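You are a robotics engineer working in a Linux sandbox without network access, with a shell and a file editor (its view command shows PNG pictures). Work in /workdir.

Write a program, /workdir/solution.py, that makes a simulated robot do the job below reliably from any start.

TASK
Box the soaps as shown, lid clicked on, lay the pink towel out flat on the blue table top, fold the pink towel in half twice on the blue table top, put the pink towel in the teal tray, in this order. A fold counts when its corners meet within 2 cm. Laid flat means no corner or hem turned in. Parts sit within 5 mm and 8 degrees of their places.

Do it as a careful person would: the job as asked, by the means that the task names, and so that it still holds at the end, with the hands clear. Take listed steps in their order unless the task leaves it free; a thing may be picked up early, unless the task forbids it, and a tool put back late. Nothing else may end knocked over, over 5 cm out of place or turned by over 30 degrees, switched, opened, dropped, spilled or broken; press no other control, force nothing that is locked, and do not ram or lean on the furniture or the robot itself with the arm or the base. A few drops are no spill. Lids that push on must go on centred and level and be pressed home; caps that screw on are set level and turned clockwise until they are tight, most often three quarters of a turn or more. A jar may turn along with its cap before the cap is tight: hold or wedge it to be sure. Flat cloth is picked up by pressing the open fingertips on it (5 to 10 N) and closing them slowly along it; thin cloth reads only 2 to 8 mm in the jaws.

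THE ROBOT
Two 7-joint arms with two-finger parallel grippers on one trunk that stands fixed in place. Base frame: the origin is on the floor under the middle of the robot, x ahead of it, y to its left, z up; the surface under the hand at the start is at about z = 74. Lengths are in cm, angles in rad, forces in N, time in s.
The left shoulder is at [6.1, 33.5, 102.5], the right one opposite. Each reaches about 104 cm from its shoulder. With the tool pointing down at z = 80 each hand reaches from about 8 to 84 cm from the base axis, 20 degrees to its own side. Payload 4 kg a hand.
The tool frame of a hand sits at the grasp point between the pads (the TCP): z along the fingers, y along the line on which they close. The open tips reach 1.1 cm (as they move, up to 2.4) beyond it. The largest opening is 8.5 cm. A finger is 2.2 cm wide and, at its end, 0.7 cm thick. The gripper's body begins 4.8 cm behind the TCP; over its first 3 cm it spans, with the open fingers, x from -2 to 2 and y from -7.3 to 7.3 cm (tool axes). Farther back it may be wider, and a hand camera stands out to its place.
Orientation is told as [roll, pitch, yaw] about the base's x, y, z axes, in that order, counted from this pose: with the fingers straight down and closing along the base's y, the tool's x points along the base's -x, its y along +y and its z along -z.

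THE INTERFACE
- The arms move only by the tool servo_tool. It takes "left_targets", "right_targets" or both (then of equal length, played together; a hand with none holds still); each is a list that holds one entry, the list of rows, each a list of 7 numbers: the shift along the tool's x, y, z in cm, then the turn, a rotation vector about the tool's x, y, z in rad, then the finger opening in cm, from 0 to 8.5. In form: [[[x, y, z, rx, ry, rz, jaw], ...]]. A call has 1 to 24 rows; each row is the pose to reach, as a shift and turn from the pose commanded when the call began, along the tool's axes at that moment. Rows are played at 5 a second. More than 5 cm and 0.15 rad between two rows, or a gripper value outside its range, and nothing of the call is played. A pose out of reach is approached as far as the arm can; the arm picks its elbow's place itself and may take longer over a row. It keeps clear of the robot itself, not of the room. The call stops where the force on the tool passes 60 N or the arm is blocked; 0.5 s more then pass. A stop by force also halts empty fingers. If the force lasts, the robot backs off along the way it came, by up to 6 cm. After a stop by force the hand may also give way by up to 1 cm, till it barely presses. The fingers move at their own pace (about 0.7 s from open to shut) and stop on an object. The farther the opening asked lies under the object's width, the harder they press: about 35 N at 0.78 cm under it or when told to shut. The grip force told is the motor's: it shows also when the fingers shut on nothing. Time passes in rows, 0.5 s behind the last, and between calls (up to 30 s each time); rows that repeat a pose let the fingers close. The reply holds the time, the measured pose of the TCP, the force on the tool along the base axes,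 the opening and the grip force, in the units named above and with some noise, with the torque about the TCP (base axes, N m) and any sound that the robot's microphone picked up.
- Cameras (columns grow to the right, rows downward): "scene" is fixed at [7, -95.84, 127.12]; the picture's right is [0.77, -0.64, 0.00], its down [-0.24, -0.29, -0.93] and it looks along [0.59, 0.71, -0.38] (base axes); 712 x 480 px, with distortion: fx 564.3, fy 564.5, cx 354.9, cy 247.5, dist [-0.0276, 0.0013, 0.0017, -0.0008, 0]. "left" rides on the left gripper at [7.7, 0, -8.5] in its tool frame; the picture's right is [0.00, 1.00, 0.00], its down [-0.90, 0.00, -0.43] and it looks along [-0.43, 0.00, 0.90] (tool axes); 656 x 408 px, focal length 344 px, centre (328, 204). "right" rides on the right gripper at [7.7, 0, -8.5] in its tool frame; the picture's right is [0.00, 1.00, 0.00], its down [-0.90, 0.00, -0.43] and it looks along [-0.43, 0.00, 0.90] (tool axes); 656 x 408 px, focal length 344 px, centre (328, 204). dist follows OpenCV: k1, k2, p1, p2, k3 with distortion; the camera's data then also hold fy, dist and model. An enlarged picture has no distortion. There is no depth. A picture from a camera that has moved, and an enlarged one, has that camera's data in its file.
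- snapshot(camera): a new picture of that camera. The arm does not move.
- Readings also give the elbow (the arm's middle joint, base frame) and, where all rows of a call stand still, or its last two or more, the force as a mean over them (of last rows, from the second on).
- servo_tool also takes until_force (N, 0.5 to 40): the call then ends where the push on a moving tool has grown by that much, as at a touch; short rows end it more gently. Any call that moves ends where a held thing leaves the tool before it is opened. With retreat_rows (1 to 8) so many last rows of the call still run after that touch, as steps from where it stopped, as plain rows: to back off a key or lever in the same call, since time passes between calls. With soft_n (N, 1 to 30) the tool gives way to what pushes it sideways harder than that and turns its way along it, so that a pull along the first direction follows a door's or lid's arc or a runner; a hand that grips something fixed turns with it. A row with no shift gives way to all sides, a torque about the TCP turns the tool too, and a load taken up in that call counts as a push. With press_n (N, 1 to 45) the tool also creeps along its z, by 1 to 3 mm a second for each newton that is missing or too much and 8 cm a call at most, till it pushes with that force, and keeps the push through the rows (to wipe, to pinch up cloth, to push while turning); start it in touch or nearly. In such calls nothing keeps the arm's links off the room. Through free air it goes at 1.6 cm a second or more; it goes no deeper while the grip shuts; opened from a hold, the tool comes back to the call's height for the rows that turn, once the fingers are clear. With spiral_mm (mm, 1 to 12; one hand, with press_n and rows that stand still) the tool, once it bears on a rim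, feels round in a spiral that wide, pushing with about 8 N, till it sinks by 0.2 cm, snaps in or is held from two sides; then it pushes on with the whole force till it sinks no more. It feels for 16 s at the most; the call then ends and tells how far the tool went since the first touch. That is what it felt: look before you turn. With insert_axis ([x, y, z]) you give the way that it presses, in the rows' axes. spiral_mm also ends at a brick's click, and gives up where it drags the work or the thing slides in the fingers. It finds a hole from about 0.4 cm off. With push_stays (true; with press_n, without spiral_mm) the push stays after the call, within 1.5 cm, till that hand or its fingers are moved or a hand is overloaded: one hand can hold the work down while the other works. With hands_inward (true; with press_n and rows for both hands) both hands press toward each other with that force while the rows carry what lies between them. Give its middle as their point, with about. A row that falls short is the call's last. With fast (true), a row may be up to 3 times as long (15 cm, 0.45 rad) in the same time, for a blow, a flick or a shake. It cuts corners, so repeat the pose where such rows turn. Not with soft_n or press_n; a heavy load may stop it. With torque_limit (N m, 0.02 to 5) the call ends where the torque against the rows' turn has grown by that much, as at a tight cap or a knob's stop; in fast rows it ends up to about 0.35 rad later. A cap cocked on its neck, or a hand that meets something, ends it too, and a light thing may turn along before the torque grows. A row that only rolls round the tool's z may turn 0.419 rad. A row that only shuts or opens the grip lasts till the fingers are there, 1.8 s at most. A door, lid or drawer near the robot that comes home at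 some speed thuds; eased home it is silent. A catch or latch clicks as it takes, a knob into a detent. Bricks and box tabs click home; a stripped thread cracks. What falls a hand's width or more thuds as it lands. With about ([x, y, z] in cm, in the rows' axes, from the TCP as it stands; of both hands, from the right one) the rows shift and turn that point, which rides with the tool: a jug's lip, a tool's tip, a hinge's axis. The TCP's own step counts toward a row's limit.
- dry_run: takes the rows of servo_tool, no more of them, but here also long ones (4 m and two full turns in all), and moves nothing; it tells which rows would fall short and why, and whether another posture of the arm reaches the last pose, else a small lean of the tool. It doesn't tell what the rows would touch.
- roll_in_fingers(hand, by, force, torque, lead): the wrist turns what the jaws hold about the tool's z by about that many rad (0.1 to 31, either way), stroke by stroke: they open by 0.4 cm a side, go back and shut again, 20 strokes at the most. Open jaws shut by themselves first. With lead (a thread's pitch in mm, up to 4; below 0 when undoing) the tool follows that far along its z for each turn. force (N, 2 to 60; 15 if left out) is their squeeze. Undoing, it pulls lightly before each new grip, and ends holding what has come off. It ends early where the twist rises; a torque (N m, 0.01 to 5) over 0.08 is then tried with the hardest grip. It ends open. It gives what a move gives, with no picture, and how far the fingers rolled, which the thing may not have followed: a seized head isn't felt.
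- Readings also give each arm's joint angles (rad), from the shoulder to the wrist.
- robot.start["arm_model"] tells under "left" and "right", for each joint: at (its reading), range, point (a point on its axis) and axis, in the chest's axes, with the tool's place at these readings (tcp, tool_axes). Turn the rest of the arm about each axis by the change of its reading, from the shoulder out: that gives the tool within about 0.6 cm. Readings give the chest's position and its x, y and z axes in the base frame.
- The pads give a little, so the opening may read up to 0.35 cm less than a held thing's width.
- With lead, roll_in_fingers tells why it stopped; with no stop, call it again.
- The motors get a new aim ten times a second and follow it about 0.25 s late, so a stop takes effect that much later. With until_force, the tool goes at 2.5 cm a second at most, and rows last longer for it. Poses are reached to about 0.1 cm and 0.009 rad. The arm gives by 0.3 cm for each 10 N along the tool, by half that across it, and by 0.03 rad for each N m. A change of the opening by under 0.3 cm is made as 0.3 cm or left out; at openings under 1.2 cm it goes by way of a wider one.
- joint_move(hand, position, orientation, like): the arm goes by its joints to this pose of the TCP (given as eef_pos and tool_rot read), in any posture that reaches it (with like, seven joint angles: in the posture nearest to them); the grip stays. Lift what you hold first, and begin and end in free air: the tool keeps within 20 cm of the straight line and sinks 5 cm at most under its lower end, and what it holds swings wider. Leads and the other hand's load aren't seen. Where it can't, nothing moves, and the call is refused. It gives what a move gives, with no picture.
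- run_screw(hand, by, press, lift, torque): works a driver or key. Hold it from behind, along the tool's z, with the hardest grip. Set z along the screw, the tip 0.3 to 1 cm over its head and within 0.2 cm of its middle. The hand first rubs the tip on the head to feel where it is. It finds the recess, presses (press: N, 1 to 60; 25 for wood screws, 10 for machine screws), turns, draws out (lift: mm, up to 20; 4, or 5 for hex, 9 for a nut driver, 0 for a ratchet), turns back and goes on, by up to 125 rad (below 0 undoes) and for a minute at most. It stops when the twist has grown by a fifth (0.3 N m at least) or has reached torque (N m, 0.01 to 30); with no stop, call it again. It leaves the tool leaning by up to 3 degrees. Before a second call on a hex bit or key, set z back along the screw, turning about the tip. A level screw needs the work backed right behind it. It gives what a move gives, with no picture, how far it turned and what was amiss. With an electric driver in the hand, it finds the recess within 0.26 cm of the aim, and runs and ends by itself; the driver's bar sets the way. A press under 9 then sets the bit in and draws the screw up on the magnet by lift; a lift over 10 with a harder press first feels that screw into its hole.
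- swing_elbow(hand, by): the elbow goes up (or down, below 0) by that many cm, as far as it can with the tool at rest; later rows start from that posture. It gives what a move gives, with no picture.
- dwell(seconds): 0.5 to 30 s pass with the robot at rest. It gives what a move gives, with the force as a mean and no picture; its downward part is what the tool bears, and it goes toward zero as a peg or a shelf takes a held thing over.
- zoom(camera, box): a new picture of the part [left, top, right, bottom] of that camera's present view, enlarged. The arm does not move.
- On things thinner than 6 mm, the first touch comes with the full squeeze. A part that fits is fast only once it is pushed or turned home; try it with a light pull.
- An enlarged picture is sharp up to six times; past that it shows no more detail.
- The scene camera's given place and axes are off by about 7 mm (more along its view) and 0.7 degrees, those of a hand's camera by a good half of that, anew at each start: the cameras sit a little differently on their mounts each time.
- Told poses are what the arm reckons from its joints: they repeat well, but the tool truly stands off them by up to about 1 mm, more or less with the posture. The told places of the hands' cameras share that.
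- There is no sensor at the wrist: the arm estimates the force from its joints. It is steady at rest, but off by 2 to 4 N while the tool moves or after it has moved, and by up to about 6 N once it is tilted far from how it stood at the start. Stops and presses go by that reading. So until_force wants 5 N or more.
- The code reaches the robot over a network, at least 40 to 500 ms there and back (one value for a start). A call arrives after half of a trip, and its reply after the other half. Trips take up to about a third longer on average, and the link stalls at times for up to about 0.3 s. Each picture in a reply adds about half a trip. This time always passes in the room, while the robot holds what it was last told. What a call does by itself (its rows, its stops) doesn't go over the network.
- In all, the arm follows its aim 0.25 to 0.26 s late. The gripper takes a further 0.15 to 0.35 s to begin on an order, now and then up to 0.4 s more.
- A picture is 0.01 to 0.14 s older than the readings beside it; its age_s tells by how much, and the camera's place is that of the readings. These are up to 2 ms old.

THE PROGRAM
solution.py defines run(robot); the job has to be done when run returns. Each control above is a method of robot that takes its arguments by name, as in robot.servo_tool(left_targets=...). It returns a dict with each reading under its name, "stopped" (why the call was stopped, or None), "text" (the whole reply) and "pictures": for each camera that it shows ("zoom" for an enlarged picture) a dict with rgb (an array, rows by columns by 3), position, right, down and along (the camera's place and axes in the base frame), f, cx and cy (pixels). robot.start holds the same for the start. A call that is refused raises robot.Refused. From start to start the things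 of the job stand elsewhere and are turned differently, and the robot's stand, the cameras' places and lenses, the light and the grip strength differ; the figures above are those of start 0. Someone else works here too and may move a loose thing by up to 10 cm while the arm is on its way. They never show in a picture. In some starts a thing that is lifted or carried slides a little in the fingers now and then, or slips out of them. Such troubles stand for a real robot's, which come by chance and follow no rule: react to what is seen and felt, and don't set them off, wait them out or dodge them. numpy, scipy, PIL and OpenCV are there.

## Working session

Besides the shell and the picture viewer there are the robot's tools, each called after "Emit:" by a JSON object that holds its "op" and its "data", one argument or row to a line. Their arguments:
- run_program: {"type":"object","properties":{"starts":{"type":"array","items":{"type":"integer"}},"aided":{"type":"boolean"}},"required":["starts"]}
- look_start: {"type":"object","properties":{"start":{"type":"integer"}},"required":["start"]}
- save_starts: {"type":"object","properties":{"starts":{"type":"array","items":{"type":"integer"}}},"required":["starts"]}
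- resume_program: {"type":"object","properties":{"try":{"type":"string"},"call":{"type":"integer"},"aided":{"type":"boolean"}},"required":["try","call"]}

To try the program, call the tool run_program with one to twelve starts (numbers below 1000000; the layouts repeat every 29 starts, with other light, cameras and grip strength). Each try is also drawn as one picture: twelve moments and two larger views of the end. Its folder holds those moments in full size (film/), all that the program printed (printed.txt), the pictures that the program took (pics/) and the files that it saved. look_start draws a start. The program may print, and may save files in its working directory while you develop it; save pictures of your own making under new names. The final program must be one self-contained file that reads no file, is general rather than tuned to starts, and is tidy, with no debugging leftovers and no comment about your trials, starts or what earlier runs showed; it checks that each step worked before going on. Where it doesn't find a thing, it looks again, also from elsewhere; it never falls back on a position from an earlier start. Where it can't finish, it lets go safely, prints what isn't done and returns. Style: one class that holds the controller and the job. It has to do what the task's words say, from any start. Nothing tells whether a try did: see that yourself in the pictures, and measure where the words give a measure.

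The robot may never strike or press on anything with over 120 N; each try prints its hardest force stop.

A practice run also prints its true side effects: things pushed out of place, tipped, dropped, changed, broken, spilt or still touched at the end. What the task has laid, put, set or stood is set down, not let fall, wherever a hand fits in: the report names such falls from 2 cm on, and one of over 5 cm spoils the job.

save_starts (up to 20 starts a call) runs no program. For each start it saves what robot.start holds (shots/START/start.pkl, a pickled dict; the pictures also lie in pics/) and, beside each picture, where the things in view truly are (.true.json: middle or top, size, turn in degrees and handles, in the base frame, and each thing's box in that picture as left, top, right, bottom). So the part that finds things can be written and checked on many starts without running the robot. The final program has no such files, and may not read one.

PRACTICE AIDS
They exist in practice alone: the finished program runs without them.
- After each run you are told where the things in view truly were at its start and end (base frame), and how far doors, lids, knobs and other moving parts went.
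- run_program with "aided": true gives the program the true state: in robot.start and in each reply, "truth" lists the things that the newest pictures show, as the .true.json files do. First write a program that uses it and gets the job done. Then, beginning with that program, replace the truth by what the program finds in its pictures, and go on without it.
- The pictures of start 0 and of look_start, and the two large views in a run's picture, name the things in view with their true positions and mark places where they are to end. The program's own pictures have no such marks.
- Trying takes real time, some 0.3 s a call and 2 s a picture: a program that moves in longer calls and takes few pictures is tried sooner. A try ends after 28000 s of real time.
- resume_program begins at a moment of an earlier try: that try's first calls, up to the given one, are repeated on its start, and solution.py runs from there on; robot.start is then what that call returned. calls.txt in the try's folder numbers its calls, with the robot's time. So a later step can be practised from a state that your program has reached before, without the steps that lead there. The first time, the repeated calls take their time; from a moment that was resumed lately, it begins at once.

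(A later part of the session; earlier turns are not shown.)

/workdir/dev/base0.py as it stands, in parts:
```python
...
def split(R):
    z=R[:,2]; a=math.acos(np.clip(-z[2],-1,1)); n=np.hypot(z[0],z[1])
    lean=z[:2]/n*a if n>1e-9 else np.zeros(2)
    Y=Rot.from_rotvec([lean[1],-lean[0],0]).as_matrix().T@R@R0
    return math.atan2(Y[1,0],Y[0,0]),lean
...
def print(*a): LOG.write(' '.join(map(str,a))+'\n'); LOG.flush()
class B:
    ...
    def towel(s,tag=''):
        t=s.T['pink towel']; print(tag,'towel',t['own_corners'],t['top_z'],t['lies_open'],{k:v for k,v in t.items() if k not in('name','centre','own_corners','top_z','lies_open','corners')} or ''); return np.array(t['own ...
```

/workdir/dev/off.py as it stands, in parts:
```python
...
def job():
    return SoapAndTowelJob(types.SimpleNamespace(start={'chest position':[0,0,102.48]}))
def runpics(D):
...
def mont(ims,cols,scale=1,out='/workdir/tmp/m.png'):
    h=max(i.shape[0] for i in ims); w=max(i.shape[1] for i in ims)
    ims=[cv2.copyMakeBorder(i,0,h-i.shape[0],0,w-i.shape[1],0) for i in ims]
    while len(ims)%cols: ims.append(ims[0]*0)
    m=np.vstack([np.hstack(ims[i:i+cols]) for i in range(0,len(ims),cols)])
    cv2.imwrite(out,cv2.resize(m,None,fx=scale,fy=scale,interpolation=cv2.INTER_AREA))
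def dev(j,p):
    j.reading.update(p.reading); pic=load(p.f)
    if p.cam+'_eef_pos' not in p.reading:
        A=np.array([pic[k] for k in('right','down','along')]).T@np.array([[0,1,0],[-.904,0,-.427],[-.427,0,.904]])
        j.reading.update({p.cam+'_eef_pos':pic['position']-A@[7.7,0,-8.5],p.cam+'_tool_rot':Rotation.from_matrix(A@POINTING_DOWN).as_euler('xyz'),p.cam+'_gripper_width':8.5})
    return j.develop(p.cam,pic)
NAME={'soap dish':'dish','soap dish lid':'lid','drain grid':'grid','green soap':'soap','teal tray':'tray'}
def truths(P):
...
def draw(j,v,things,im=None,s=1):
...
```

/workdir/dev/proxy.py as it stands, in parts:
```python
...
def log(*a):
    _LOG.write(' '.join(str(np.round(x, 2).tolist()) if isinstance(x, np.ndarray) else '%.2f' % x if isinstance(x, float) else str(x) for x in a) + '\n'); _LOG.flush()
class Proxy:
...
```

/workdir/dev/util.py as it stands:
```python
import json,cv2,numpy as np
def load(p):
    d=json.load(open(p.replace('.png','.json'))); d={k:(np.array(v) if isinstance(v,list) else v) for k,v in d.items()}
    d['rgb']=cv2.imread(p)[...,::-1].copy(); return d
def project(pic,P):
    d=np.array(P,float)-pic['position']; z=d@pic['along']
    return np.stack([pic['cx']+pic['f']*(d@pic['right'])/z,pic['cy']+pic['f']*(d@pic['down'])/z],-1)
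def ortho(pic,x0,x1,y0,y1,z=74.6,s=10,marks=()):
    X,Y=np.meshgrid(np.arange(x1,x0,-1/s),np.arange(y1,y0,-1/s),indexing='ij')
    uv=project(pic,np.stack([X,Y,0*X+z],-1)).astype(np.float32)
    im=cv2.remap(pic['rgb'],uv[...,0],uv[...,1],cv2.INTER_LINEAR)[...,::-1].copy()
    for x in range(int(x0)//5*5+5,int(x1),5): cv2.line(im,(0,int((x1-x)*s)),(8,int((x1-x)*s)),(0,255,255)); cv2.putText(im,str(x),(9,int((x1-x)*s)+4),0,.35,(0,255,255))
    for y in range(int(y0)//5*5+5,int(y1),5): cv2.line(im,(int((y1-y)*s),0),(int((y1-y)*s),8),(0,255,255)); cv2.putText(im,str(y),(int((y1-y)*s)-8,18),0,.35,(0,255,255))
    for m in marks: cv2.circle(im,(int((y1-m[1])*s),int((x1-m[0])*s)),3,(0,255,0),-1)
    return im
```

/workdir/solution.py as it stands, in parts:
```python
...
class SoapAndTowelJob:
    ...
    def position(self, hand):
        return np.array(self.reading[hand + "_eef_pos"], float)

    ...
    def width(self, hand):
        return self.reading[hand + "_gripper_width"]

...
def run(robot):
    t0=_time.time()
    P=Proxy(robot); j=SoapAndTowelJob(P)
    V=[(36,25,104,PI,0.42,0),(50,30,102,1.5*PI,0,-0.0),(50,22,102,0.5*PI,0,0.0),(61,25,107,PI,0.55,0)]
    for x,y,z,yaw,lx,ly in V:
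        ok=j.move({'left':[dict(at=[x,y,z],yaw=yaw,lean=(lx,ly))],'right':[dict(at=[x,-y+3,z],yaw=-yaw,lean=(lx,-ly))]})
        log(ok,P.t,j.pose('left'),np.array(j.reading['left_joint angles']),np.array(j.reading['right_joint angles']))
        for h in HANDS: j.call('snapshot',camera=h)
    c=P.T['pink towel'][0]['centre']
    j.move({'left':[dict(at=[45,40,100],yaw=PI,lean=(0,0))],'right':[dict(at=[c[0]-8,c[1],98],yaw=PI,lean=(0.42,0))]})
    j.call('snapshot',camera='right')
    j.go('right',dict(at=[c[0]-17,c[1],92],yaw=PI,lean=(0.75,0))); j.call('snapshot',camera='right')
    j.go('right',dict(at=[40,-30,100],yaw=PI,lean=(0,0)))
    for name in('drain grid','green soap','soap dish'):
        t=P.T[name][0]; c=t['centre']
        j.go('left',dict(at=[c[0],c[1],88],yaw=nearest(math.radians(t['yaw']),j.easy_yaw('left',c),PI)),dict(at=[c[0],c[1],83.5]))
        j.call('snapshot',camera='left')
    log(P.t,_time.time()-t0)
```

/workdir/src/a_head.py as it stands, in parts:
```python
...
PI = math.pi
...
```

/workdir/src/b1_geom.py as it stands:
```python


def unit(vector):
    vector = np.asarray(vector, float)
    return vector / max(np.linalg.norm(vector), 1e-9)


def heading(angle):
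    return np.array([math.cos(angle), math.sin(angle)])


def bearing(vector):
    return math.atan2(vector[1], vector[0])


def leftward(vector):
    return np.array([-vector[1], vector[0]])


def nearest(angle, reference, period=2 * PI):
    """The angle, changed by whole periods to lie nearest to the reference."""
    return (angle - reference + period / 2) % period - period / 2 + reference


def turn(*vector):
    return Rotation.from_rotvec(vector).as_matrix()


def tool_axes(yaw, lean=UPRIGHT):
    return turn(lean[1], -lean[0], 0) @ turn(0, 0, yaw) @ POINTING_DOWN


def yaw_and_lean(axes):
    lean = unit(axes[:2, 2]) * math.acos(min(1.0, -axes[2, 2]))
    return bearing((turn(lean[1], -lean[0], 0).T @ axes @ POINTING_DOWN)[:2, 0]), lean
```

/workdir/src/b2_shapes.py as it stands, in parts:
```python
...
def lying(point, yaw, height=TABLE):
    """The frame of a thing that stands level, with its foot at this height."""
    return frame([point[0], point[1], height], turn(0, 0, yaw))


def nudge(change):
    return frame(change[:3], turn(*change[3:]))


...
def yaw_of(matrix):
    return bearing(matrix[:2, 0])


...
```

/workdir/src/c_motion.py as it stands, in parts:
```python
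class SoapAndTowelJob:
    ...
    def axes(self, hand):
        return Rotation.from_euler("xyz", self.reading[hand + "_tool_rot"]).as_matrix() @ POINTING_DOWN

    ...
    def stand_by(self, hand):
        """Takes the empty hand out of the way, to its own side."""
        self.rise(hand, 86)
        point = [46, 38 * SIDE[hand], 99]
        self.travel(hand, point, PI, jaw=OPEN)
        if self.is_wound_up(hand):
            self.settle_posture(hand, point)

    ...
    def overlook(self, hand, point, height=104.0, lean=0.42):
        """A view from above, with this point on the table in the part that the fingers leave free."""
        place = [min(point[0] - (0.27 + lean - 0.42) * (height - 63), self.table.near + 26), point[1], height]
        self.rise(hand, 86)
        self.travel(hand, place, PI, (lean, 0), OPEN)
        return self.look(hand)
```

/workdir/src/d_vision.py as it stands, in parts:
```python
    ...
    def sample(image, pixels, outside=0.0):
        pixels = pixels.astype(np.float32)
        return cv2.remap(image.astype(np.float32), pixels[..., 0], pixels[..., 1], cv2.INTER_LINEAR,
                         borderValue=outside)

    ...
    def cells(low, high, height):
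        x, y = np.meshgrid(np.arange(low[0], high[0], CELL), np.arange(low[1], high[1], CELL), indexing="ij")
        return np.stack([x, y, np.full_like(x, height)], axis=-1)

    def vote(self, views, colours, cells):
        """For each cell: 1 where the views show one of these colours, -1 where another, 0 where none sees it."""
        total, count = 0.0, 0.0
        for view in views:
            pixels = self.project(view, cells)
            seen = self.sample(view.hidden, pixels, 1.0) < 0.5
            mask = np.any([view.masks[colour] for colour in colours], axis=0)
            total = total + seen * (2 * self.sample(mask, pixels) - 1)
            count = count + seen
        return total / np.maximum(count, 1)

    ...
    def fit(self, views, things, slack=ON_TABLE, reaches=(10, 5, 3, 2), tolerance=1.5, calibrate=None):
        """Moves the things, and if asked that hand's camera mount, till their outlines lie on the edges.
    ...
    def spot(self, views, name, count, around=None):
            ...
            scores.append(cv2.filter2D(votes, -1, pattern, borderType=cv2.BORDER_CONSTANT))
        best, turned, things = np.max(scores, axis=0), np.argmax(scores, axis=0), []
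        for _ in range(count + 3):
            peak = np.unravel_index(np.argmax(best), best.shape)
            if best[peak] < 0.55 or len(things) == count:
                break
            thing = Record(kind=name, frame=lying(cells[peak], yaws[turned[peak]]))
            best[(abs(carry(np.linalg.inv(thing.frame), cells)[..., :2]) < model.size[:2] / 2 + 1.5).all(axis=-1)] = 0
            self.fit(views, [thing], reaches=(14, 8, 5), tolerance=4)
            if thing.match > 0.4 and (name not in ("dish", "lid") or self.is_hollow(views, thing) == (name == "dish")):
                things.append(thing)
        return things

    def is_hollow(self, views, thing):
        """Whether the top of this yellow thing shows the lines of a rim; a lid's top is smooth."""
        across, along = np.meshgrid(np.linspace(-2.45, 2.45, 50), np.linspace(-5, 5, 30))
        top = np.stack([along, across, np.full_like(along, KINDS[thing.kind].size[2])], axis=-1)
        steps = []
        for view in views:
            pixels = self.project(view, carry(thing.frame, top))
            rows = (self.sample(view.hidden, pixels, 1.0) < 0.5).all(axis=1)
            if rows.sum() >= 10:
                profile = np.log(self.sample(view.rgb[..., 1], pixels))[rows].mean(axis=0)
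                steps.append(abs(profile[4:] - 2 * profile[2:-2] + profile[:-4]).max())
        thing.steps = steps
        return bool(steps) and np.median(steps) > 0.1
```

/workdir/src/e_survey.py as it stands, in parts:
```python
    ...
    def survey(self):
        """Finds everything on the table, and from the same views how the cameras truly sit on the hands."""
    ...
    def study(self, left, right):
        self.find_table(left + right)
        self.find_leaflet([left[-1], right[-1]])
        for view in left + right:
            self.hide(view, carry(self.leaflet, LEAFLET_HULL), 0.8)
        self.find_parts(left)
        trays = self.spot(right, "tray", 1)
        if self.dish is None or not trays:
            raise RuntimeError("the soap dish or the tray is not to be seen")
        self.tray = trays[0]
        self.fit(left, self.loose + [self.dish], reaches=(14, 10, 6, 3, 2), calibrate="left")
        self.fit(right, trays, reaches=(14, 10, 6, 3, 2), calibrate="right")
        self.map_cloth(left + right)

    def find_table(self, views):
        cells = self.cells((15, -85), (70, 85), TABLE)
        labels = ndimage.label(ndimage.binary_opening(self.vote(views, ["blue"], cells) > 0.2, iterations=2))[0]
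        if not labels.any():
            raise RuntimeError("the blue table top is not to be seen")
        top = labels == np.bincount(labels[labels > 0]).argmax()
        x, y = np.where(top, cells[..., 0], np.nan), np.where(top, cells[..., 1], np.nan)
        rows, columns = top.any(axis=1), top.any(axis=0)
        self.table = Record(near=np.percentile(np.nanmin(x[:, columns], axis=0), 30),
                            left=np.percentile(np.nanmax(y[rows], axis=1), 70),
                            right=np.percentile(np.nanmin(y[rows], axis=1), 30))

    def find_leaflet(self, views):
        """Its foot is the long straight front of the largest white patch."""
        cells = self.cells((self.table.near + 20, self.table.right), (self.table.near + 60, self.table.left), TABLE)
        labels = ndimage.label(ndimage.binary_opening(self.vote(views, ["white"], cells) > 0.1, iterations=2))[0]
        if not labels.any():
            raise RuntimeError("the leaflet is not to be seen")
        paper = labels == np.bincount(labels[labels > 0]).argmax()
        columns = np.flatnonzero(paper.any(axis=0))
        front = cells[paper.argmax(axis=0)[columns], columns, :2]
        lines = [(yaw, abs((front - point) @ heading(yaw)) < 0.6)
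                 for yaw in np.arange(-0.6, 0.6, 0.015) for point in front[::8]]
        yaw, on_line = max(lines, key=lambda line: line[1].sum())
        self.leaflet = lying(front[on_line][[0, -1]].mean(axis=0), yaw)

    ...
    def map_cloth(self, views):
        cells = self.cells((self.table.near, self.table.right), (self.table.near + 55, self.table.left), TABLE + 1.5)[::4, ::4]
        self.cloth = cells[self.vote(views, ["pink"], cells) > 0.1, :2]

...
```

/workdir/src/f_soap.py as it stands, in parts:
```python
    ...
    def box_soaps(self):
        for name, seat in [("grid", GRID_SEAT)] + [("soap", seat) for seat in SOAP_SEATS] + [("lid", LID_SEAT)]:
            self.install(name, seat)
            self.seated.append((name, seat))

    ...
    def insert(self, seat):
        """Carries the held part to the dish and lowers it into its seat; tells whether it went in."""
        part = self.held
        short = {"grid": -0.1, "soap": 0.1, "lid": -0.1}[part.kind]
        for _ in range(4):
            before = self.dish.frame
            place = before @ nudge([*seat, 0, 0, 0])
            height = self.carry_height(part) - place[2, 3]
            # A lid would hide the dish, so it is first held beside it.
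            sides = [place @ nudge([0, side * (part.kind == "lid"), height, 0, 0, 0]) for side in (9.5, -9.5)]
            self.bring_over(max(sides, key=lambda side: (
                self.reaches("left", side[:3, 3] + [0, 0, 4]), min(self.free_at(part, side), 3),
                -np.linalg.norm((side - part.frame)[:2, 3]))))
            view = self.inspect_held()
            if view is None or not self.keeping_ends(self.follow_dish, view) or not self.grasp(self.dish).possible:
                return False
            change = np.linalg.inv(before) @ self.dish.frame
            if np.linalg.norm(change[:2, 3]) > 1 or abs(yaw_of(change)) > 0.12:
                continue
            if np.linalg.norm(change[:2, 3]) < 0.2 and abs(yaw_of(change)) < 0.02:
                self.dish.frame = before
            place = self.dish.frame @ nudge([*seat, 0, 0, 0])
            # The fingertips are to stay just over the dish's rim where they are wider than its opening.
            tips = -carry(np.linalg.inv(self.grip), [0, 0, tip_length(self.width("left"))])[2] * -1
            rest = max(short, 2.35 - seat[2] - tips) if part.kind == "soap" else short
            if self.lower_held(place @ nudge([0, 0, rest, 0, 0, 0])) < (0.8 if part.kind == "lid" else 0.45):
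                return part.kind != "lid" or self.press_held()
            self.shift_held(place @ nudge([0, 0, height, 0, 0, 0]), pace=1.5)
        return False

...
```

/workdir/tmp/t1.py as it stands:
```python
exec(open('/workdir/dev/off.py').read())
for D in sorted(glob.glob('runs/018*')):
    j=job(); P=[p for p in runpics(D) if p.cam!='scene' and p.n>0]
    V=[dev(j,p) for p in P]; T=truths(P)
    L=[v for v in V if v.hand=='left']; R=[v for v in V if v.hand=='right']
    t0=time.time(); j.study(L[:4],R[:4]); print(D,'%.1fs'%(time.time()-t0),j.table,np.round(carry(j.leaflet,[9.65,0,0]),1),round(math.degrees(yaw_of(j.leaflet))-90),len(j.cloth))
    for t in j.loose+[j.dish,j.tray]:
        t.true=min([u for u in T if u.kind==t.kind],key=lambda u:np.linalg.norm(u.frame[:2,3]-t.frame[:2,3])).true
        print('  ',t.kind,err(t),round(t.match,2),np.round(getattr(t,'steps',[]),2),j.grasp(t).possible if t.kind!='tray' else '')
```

```bash
cd /workdir; python3 - <<'E'
s=open('src/d_vision.py').read()
s=s.replace('''            self.fit(views, [thing], reaches=(14, 8, 5), tolerance=4)
            if thing.match > 0.4 and (name not in ("dish", "lid") or self.is_hollow(views, thing) == (name == "dish")):
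                things.append(thing)
''','''            rivals = [thing] + [Record(kind=name, frame=thing.frame @ nudge([0, 0, 0, 0, 0, PI / 2]))] * (name == "tray")
            for rival in rivals:
                self.fit(views, [rival], reaches=(24, 14, 8, 5) if name == "tray" else (14, 8, 5), tolerance=4)
            thing = max(rivals, key=lambda rival: rival.match)
            if thing.match > 0.4 and (name not in ("dish", "lid") or self.dish_or_lid(views, thing) == name):
                things.append(thing)
''')
s=s.replace('''    def is_hollow(self, views, thing):
        """Whether the top of this yellow thing shows the lines of a rim; a lid's top is smooth."""''','''    def dish_or_lid(self, views, thing):
        """From above, the dish shows the lines of its rim, while the lid is smooth."""''')
s=s.replace("np.log(self.sample(view.rgb[..., 1], pixels))[rows].mean(axis=0)","np.log(self.sample(view.rgb[..., 1], pixels[rows])).mean(axis=0)")
s=s.replace('''        thing.steps = steps
        return bool(steps) and np.median(steps) > 0.1''','''        return None if not steps else "dish" if np.percentile(steps, 30) > 0.12 else "lid"''')
open('src/d_vision.py','w').write(s)
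s=open('src/e_survey.py').read()
a=s.index("        labels = ndimage.label(ndimage.binary_opening(self.vote(views, [\"white\"]"); b=s.index("        lines = [")
s=s[:a]+'''        paper = largest(ndimage.binary_opening(self.vote(views, ["white", "yellow", "green"], cells) > -0.1, iterations=2)
                        & (self.vote(views, [], cells) < 0))
        first, columns = paper.argmax(axis=0), np.arange(paper.shape[1])
        margin = ndimage.binary_dilation(self.vote(views, ["white"], cells) > -0.1, iterations=1)
        front = cells[first, columns, :2][paper.any(axis=0) & margin[first, columns]]
        if len(front) < 60:
            raise RuntimeError("the leaflet is not to be seen")
'''+s[b:]
a=s.index("        labels = ndimage.label(ndimage.binary_opening(self.vote(views, [\"blue\"]"); b=s.index("        x, y = np.where(top")
s=s[:a]+'''        top = largest(ndimage.binary_opening(self.vote(views, ["blue"], cells) > 0.2, iterations=2))
        if not top.any():
            raise RuntimeError("the blue table top is not to be seen")
'''+s[b:]
s=s.replace("        self.map_cloth(left + right)","        self.find_table(left + right)\n        self.find_leaflet(far)\n        self.map_cloth(left + right)")
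s=s.replace("        self.find_leaflet([left[-1], right[-1]])\n","        far = [Record(**dict(vars(view), hidden=view.hidden.copy())) for view in (left[-1], right[-1])]\n        self.find_leaflet(far)\n")
open('src/e_survey.py','w').write(s)
s=open('src/d_vision.py').read()
s=s.replace("mask = np.any([view.masks[colour] for colour in colours], axis=0)","mask = sum((view.masks[colour] for colour in colours), np.zeros(view.hidden.shape, bool))")
open('src/d_vision.py','w').write(s)
s=open('src/b1_geom.py').read()
s+='''

def largest(mask):
    labels = ndimage.label(mask)[0]
    return labels == np.bincount(labels[mask]).argmax() if mask.any() else mask
'''
open('src/b1_geom.py','w').write(s)
E
sed -i "s/,np.round(getattr(t,'steps',\[\]),2)//" tmp/t1.py; python3 tmp/t1.py | grep -v "grid\|soap"
```

```text
runs/018_start0 7.8s namespace(near=np.float64(39.25), left=np.float64(61.75), right=np.float64(-58.0)) [90.  -7.5 74. ] -86 346
   lid [-0.1, -0.16, -0.31] 0.99 False
   dish [-0.07, -0.09, -0.16] 1.0 True
   tray [0.16, -0.11, 0.26] 0.89 
runs/018_start1 7.5s namespace(near=np.float64(34.25), left=np.float64(56.5), right=np.float64(-63.25)) [81.2  5.1 74. ] -95 332
   lid [0.06, -0.13, 0.32] 0.99 False
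   dish [-0.08, -0.18, -0.61] 1.0 True
   tray [0.4, -0.06, 0.42] 0.92 
runs/018_start2 6.5s namespace(near=np.float64(29.25), left=np.float64(61.75), right=np.float64(-58.0)) [82.3 -9.9 74. ] -84 369
   lid [0.02, 0.09, -0.15] 0.99 True
   dish [-0.09, 0.08, 0.35] 0.99 True
   tray [-0.25, -0.16, -0.36] 0.98 
runs/018_start3 6.3s namespace(near=np.float64(34.0), left=np.float64(51.75), right=np.float64(-66.25)) [91.9 -1.6 74. ] -89 318
   lid [0.14, 0.02, -0.16] 0.97 True
   dish [0.08, 0.04, 0.15] 1.0 True
   tray [-0.26, -0.05, 0.12] 0.92 
```

```bash
cd /workdir; cat >> dev/proxy.py <<'E'
def _fmt(a):
    if isinstance(a, Record) and hasattr(a, 'frame'):
        f = a.frame; return '%s(%.2f,%.2f,%.2f y%.1f t%.0f m%.2f v%.2f)' % (a.kind, *f[:3, 3], math.degrees(yaw_of(f)), math.degrees(math.acos(min(1, f[2, 2]))), getattr(a, 'match', 0), getattr(a, 'visible', 0))
    if isinstance(a, Record): return 'view' if hasattr(a, 'masks') else '{' + ' '.join('%s=%s' % (k, _fmt(v)) for k, v in vars(a).items()) + '}'
    if isinstance(a, np.ndarray): return '' if a.shape == (4, 4) else str(np.round(a, 1).tolist()) if a.size < 13 else 'arr'
    if isinstance(a, (list, tuple)): return '[' + ','.join(_fmt(x) for x in a[:6]) + ']'
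    if isinstance(a, dict): return '{' + ' '.join('%s:%s' % (k, _fmt(v)) for k, v in a.items()) + '}'
    return '%.2f' % a if isinstance(a, float) else '' if callable(a) else str(a)
def trace(j, P, names, after=None):
    depth = [0]
    def wrap(n):
        f = getattr(j, n)
        def g(*a, **k):
            depth[0] += 1
            try: r = f(*a, **k)
            finally: depth[0] -= 1
            log('%s#%d %.0fs %s %s -> %s' % (' ' * depth[0], P.n, P.t, n, ' '.join(map(_fmt, a)), _fmt(r)), after(n) or '' if after else '')
            return r
        setattr(j, n, g)
    for n in names:
        if hasattr(j, n): wrap(n)
def true_parts(P):
    return ' '.join('%s(%s,%s,%s y%.0f t%s)' % (n.split()[-1], *t['centre'][:2], t['foot_top_z'][0], t['yaw'], t['tilt']) for n in ('soap dish', 'drain grid', 'green soap', 'soap dish lid') for t in P.T.get(n, []))
def true_towel(P):
    t = P.T.get('pink towel')
    if not t: return ''
    t = t[0]; return 'TRUE %s top %s open %s' % (str(t['own_corners']).replace(' ', ''), t['top_z'], t['lies_open'])
E
cat > dev/run_soap.py <<'E'
def run(robot):
    import traceback
    t0=_time.time(); P=Proxy(robot); j=SoapAndTowelJob(P)
    def after(n):
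        if n in('sits','close_lid'): return '\n      TRUE '+true_parts(P)
        if n=='inspect_held': return _fmt(j.held)+' grip %s w %s'%(np.round(j.grip[:3,3],2),j.width('left'))
        if n in('settle_posture',): return np.round(j.reading['left_joint angles'],1).tolist()+np.round(j.reading['right_joint angles'],1).tolist()
        if n in('press_held','lower_held'): return 'z %.2f F %s'%(j.position('left')[2],j.reading['left_force'])
    trace(j,P,'settle_posture survey install pick slide refit insert inspect_held lower_held sits close_lid look_round put_aside press_held follow_dish'.split(),after)
    try:
        j.survey(); log(j.mount,j.loose and _fmt(j.loose)); j.box_soaps()
        j.stand_by('right'); c=j.cloth.mean(0)
        j.overlook('left',c,98); log(true_towel(P)); j.overlook('left',c,92,0.75)
    except Exception: log(traceback.format_exc())
    log('END',P.t,_time.time()-t0)
E
cat > mk.sh <<'E'
#!/bin/bash
# mk.sh [dev run file]
cd /workdir
if [ -z "$1" ]; then cat src/*.py > solution.py; else cat src/*.py dev/proxy.py $1 > solution.py; fi
python3 -m py_compile solution.py && wc -l solution.py
E
chmod +x mk.sh; sed -i 's/tips = -carry(np.linalg.inv(self.grip), \[0, 0, tip_length(self.width("left"))\])\[2\] \* -1/tips = carry(np.linalg.inv(self.grip), [0, 0, tip_length(self.width("left"))])[2]/' src/f_soap.py; ./mk.sh dev/run_soap.py
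```

```text
998 solution.py
```

Emit:
{"op": "run_program", "data": {
  "starts": [0,4],
  "aided": true
}}

```text
start 0: the program ran to its end; ended at 224 s after 100 calls; force stops 0; side effects: none; picture: runs/019_start0/film.png
truly, at the start (base frame, cm): soap dish middle [67.8, 25.9, 75.1], turned -103.0 degrees; drain grid middle [50.3, 19.4, 75.4], turned -13.0 degrees; green soap middle [47.5, 38.4, 75.2], turned 36.0 degrees; green soap middle [67.4, 51.5, 75.2], turned 69.0 degrees; soap dish lid middle [88.0, 28.2, 75.4], turned -82.0 degrees; pink towel middle [65.4, 0.3, 76.0], its own corners [[75.4, 0.8, 74.3], [66.3, -9.4, 74.3], [63.8, -14.6, 76.1], [66.5, 12.7, 75.1]], 32% lying open; blue table top top [74.2, 2.0, 74.0], turned -90.0 degrees; towel tray top [58.8, -32.3, 74.4], turned -78.0 degrees
truly, at the end (base frame, cm): soap dish middle [68.2, 25.8, 75.1], turned -104.0 degrees; soap dish lid middle [68.2, 25.8, 76.6], turned -103.0 degrees; pink towel middle [65.4, 0.3, 76.0], its own corners [[75.4, 0.8, 74.3], [66.3, -9.4, 74.3], [63.8, -14.6, 76.1], [66.5, 12.7, 75.1]], 32% lying open; blue table top top [74.2, 2.0, 74.0], turned -90.0 degrees; towel tray top [58.8, -32.3, 74.4], turned -78.0 degrees; teal tray middle [58.8, -32.3, 75.7], turned -78.0 degrees; leaflet middle [89.3, -7.9, 87.3], turned -85.0 degrees

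start 4: the program ran to its end; ended at 35 s after 15 calls; force stops 0; side effects: none; picture: runs/019_start4/film.png
truly, at the start (base frame, cm): soap dish middle [58.4, 38.5, 75.1], turned 85.0 degrees; drain grid middle [48.0, 31.6, 75.4], turned -75.0 degrees; green soap middle [50.4, 18.1, 75.2], turned 6.0 degrees; green soap middle [42.3, 6.9, 75.2], turned -55.0 degrees; soap dish lid middle [78.7, 24.5, 75.4], turned -73.0 degrees; pink towel middle [49.7, -5.9, 76.0], its own corners [[57.9, 0.1, 74.5], [56.3, -13.7, 74.3], [58.8, -17.5, 74.8], [40.4, 3.7, 75.0]], 32% lying open; blue table top top [69.2, -3.0, 74.0], turned -90.0 degrees; towel tray top [53.1, -41.2, 74.4], turned -63.0 degrees; leaflet middle [84.2, -10.6, 87.3], turned -82.0 degrees; teal tray middle [53.1, -41.2, 75.7], turned -63.0 degrees
truly, at the end (base frame, cm): soap dish middle [58.4, 38.5, 75.1], turned 85.0 degrees; drain grid middle [48.0, 31.6, 75.4], turned -75.0 degrees; green soap middle [50.4, 18.1, 75.2], turned 6.0 degrees; green soap middle [42.3, 6.9, 75.2], turned -55.0 degrees; soap dish lid middle [78.7, 24.5, 75.4], turned -73.0 degrees; pink towel middle [49.7, -5.9, 76.0], its own corners [[57.9, 0.1, 74.5], [56.3, -13.7, 74.3], [58.8, -17.5, 74.8], [40.4, 3.7, 75.0]], 32% lying open; blue table top top [69.2, -3.0, 74.0], turned -90.0 degrees; towel tray top [53.1, -41.2, 74.4], turned -63.0 degrees; leaflet middle [84.2, -10.6, 87.3], turned -82.0 degrees; teal tray middle [53.1, -41.2, 75.7], turned -63.0 degrees
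```

```bash
cd /workdir; cut -c1-260 runs/019_start0/log.txt; cut -c1-260 runs/019_start4/log.txt | tail -30
```

```text
 #1 8s settle_posture left [44,26.00,104] -> None [0.2, 0.2, 0.0, 1.6, -0.0, 1.3, -0.2, 0.7, 0.3, -0.1, 1.5, 0.0, 1.4, 2.4]
 #2 16s settle_posture right [44,-26.00,104] -> None [0.2, 0.2, 0.0, 1.6, -0.0, 1.3, -0.2, 0.2, 0.2, 0.0, 1.6, -0.0, 1.3, -0.2]
#15 38s survey  -> None 
{'left': array([ 0.29477974, -0.03770605, -0.03751664, -0.00260054, -0.00533309,
       -0.00634417]), 'right': array([ 0.24841563, -0.39244035,  0.2427941 ,  0.00391501, -0.00576149,
        0.00237671])} [grid(50.22,19.24,74.00 y167.3 t0 m0.99 v1.00),soap(67.31,51.36,74.00 y68.8 t0 m1.00 v0.25),soap(47.41,38.30,74.00 y35.5 t0 m0.98 v0.81),lid(87.91,28.02,74.00 y97.6 t0 m0.99 v0.33)]
 #17 51s refit view dish(67.76,25.93,74.00 y76.7 t0 m0.94 v1.00) -> True 
  #20 58s refit view grid(50.20,19.29,74.00 y167.5 t0 m0.89 v1.00) -> True 
 #24 69s pick grid(50.19,19.32,77.74 y167.5 t0 m0.89 v1.00) -> True 
  #26 72s inspect_held  -> view grid(67.62,25.72,77.58 y-103.4 t4 m0.82 v0.71) grip [-0.18  0.15  3.65] w 0.28
   #26 72s refit view dish(67.81,25.78,74.00 y76.5 t0 m0.82 v0.46) -> True 
  #26 72s follow_dish view -> True 
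  #28 77s lower_held  -> 1.69 z 79.62 F [-1.3, 0.2, 3.9]
  #31 80s inspect_held  -> view grid(67.81,25.93,77.73 y-103.8 t0 m0.78 v0.70) grip [-0.23  0.15  3.57] w 0.28
   #31 80s refit view dish(67.87,25.72,74.00 y76.5 t0 m0.81 v0.47) -> True 
  #31 80s follow_dish view -> True 
  #33 85s lower_held  -> 2.07 z 79.91 F [-0.8, 0.0, 2.4]
  #36 87s inspect_held  -> view grid(67.88,25.64,77.60 y-103.6 t1 m0.76 v0.71) grip [-0.19  0.18  3.66] w 0.28
   #36 87s refit view dish(67.96,25.68,74.00 y76.4 t0 m0.78 v0.47) -> True 
  #36 87s follow_dish view -> True 
  #38 92s lower_held  -> 0.19 z 78.13 F [-2.2, 0.2, 4.7]
 #38 92s insert [0,0,0.40] -> True 
  #42 98s refit view dish(67.87,25.72,74.00 y76.5 t0 m0.49 v1.00) -> False 
  #44 104s refit view dish(68.04,25.82,74.00 y76.5 t0 m0.98 v1.00) -> True 
 #44 104s sits grid(67.63,25.71,73.88 y78.9 t8 m0.55 v1.00) [0,0,0.40] -> True 
      TRUE dish(68.1,25.8,74.0 y-103 t0) grid(68.1,25.8,74.4 y76 t0) soap(47.5,38.4,74.0 y36 t0) soap(67.4,51.5,74.0 y69 t0) lid(88.0,28.2,74.0 y-82 t0)
#44 104s install grid [0,0,0.40] -> None 
  #46 107s refit view soap(47.51,38.37,74.00 y35.9 t0 m0.99 v1.00) -> True 
 #50 117s pick soap(47.52,38.28,77.74 y35.9 t0 m0.99 v1.00) -> True 
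  #52 120s inspect_held  -> view soap(68.77,29.05,77.40 y76.6 t2 m0.96 v0.57) grip [-0.14 -0.02  3.25] w 4.09
   #52 120s refit view dish(68.02,25.84,74.00 y76.4 t0 m0.89 v0.54) -> True 
  #52 120s follow_dish view -> True 
  #54 124s lower_held  -> -0.01 z 78.50 F [-1.1, -0.1, 0.2]
 #54 124s insert [3.30,0,0.90] -> True 
  #58 130s refit view dish(68.04,25.82,74.00 y76.5 t0 m0.95 v1.00) -> True 
 #58 130s sits soap(69.08,29.19,75.07 y76.7 t6 m0.95 v1.00) [3.30,0,0.90] -> True 
      TRUE dish(68.1,25.8,74.0 y-103 t0) grid(68.1,25.8,74.4 y76 t0) soap(68.9,29.2,74.9 y77 t0) soap(67.4,51.5,74.0 y69 t0) lid(88.0,28.2,74.0 y-82 t0)
#58 130s install soap [3.30,0,0.90] -> None 
  #60 133s refit view soap(67.37,51.50,74.00 y68.9 t0 m1.00 v1.00) -> True 
 #64 144s pick soap(67.36,51.42,77.70 y69.2 t0 m1.00 v1.00) -> True 
  #66 147s inspect_held  -> view soap(67.15,22.55,77.44 y76.2 t3 m0.91 v0.59) grip [-0.31  0.01  3.26] w 4.09
   #66 147s refit view dish(68.06,25.81,74.00 y76.5 t0 m1.00 v0.45) -> True 
  #66 147s follow_dish view -> True 
  #68 151s lower_held  -> -0.03 z 78.48 F [-0.6, -0.3, 0.2]
 #68 151s insert [-3.30,0,0.90] -> True 
  #72 158s refit view dish(68.05,25.82,74.00 y76.4 t0 m0.98 v1.00) -> True 
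 #72 158s sits soap(67.31,22.53,74.74 y76.6 t0 m0.87 v1.00) [-3.30,0,0.90] -> True 
      TRUE dish(68.1,25.8,74.0 y-103 t0) grid(68.1,25.8,74.4 y76 t0) soap(68.9,29.2,74.9 y77 t0) soap(67.4,22.7,74.9 y77 t0) lid(88.0,28.2,74.0 y-82 t0)
#72 158s install soap [-3.30,0,0.90] -> None 
  #75 164s refit view lid(87.98,28.01,74.00 y97.7 t0 m1.00 v1.00) -> True 
  #81 180s slide lid(73.13,42.85,74.00 y97.7 t0 m1.00 v1.00) -> None 
  #83 186s refit view lid(72.79,42.92,74.00 y97.5 t0 m0.97 v1.00) -> True 
 #87 196s pick lid(72.78,42.93,78.11 y97.6 t0 m0.97 v1.00) -> True 
  #89 198s inspect_held  -> view lid(58.79,28.12,78.07 y76.2 t1 m0.99 v0.60) grip [0.03 0.06 2.91] w 5.8
   #89 198s refit view dish(68.14,25.76,74.00 y77.2 t0 m0.92 v0.70) -> True 
  #89 198s follow_dish view -> True 
  #91 204s lower_held  -> 0.27 z 78.28 F [-1.8, -0.2, 5.3]
   ! #92 {'heard': 'snap'}
  #92 206s press_held  -> True z 78.14 F [-5.9, -0.1, 18.6]
 #92 206s insert [0,0,1.20] -> True 
 #94 212s close_lid lid(68.21,25.77,75.23 y76.6 t0 m0.99 v0.60) -> True 
      TRUE dish(68.2,25.8,74.0 y-104 t0) grid(68.2,25.8,74.4 y76 t0) soap(69.0,29.2,74.9 y76 t0) soap(67.5,22.7,74.9 y76 t0) lid(68.2,25.8,75.2 y-103 t0)
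#94 212s install lid [0,0,1.20] -> None 
TRUE [[75.4,0.8,74.3],[66.3,-9.4,74.3],[63.8,-14.6,76.1],[66.5,12.7,75.1]] top 80.2 open 0.32
END 222.90 269.12
 #1 9s settle_posture left [44,26.00,104] -> None [0.2, 0.2, -0.0, 1.6, 0.0, 1.3, -0.2, 0.2, 0.6, -0.5, 1.3, 0.3, 1.3, 2.5]
 #2 18s settle_posture right [44,-26.00,104] -> None [0.2, 0.2, -0.0, 1.6, 0.0, 1.3, -0.2, 0.2, 0.2, 0.0, 1.7, -0.0, 1.3, -0.2]
Traceback (most recent call last):
  File "solution.py", line 994, in run
    j.survey(); log(j.mount,j.loose and _fmt(j.loose)); j.box_soaps()
    ~~~~~~~~^^
  File "solution.py", line 971, in g
    try: r = f(*a, **k)
             ~^^^^^^^^^
  File "solution.py", line 554, in survey
    self.study(views["left"], views["right"])
    ~~~~~~~~~~^^^^^^^^^^^^^^^^^^^^^^^^^^^^^^^
  File "solution.py", line 565, in study
    raise RuntimeError("the soap dish or the tray is not to be seen")
RuntimeError: the soap dish or the tray is not to be seen

END 34.80 36.56
```

```bash
cd /workdir; cat > tmp/t4.py <<'E'
exec(open('/workdir/dev/off.py').read())
j=job(); P=[p for p in runpics('runs/019_start0') if p.cam!='scene' and p.n>0]
for p in P[:16:2]:
    j.reading.update(p.reading); pic=load(p.f); print(p.n,p.cam,np.round(j.axes(p.cam).T@(pic['position']-j.position(p.cam)),2),np.round(j.axes(p.cam).T@pic['along'],3))
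j.mount['left']=np.array([0.29477974,-0.03770605,-0.03751664,-0.00260054,-0.00533309,-0.00634417])
ims=[]
for n,T in((26,[Record(kind='grid',frame=lying((67.62,25.72),math.radians(-103.4),77.58))]),(42,[Record(kind='dish',frame=lying((68.04,25.82),math.radians(76.5)))])):
    p=[p for p in P if p.n==n][0]; v=dev(j,p); ims+=[draw(j,v,T,s=2)[200:700,250:1100],cv2.resize(labels(v),None,fx=2,fy=2)[200:700,250:1100]]
j=job(); P=[p for p in runpics('runs/019_start4') if p.cam!='scene' and p.n>0]; V=[dev(j,p) for p in P]
try: j.study(V[::2],V[1::2])
except Exception as e: print(e,j.dish,j.table,j.leaflet[:3,3])
ims+=[cv2.resize(labels(V[k]),(850,500)) for k in(1,0)]
mont(ims,2,0.9)
E
python3 tmp/t4.py
```

```text
4 left [ 7.61  0.09 -8.47] [-0.432  0.002  0.902]
7 left [ 7.57 -0.07 -8.45] [-0.431  0.     0.902]
11 left [ 7.78  0.04 -8.47] [-0.429 -0.     0.903]
14 left [ 7.63  0.11 -8.5 ] [-0.429  0.     0.903]
17 left [ 7.6  -0.07 -8.42] [-0.431 -0.     0.903]
26 left [ 7.64  0.12 -8.49] [-0.427 -0.     0.904]
36 left [ 7.67  0.11 -8.45] [-0.43   0.001  0.903]
44 left [ 7.57  0.03 -8.44] [-0.431 -0.002  0.902]
the soap dish or the tray is not to be seen namespace(kind='dish', frame=array([[ 0.08069929, -0.99673849,  0.        , 58.05826881],
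       [ 0.99673849,  0.08069929,  0.        , 38.26344455],
       [ 0.        ,  0.        ,  1.        , 74.        ],
       [ 0.        ,  0.        ,  0.        ,  1.        ]]), match=0.807799442896936, visible=0.7510460251046025) namespace(near=np.float64(34.0), left=np.float64(56.5), right=np.float64(-35.5)) [ 75.125 -11.25   74.   ]
```

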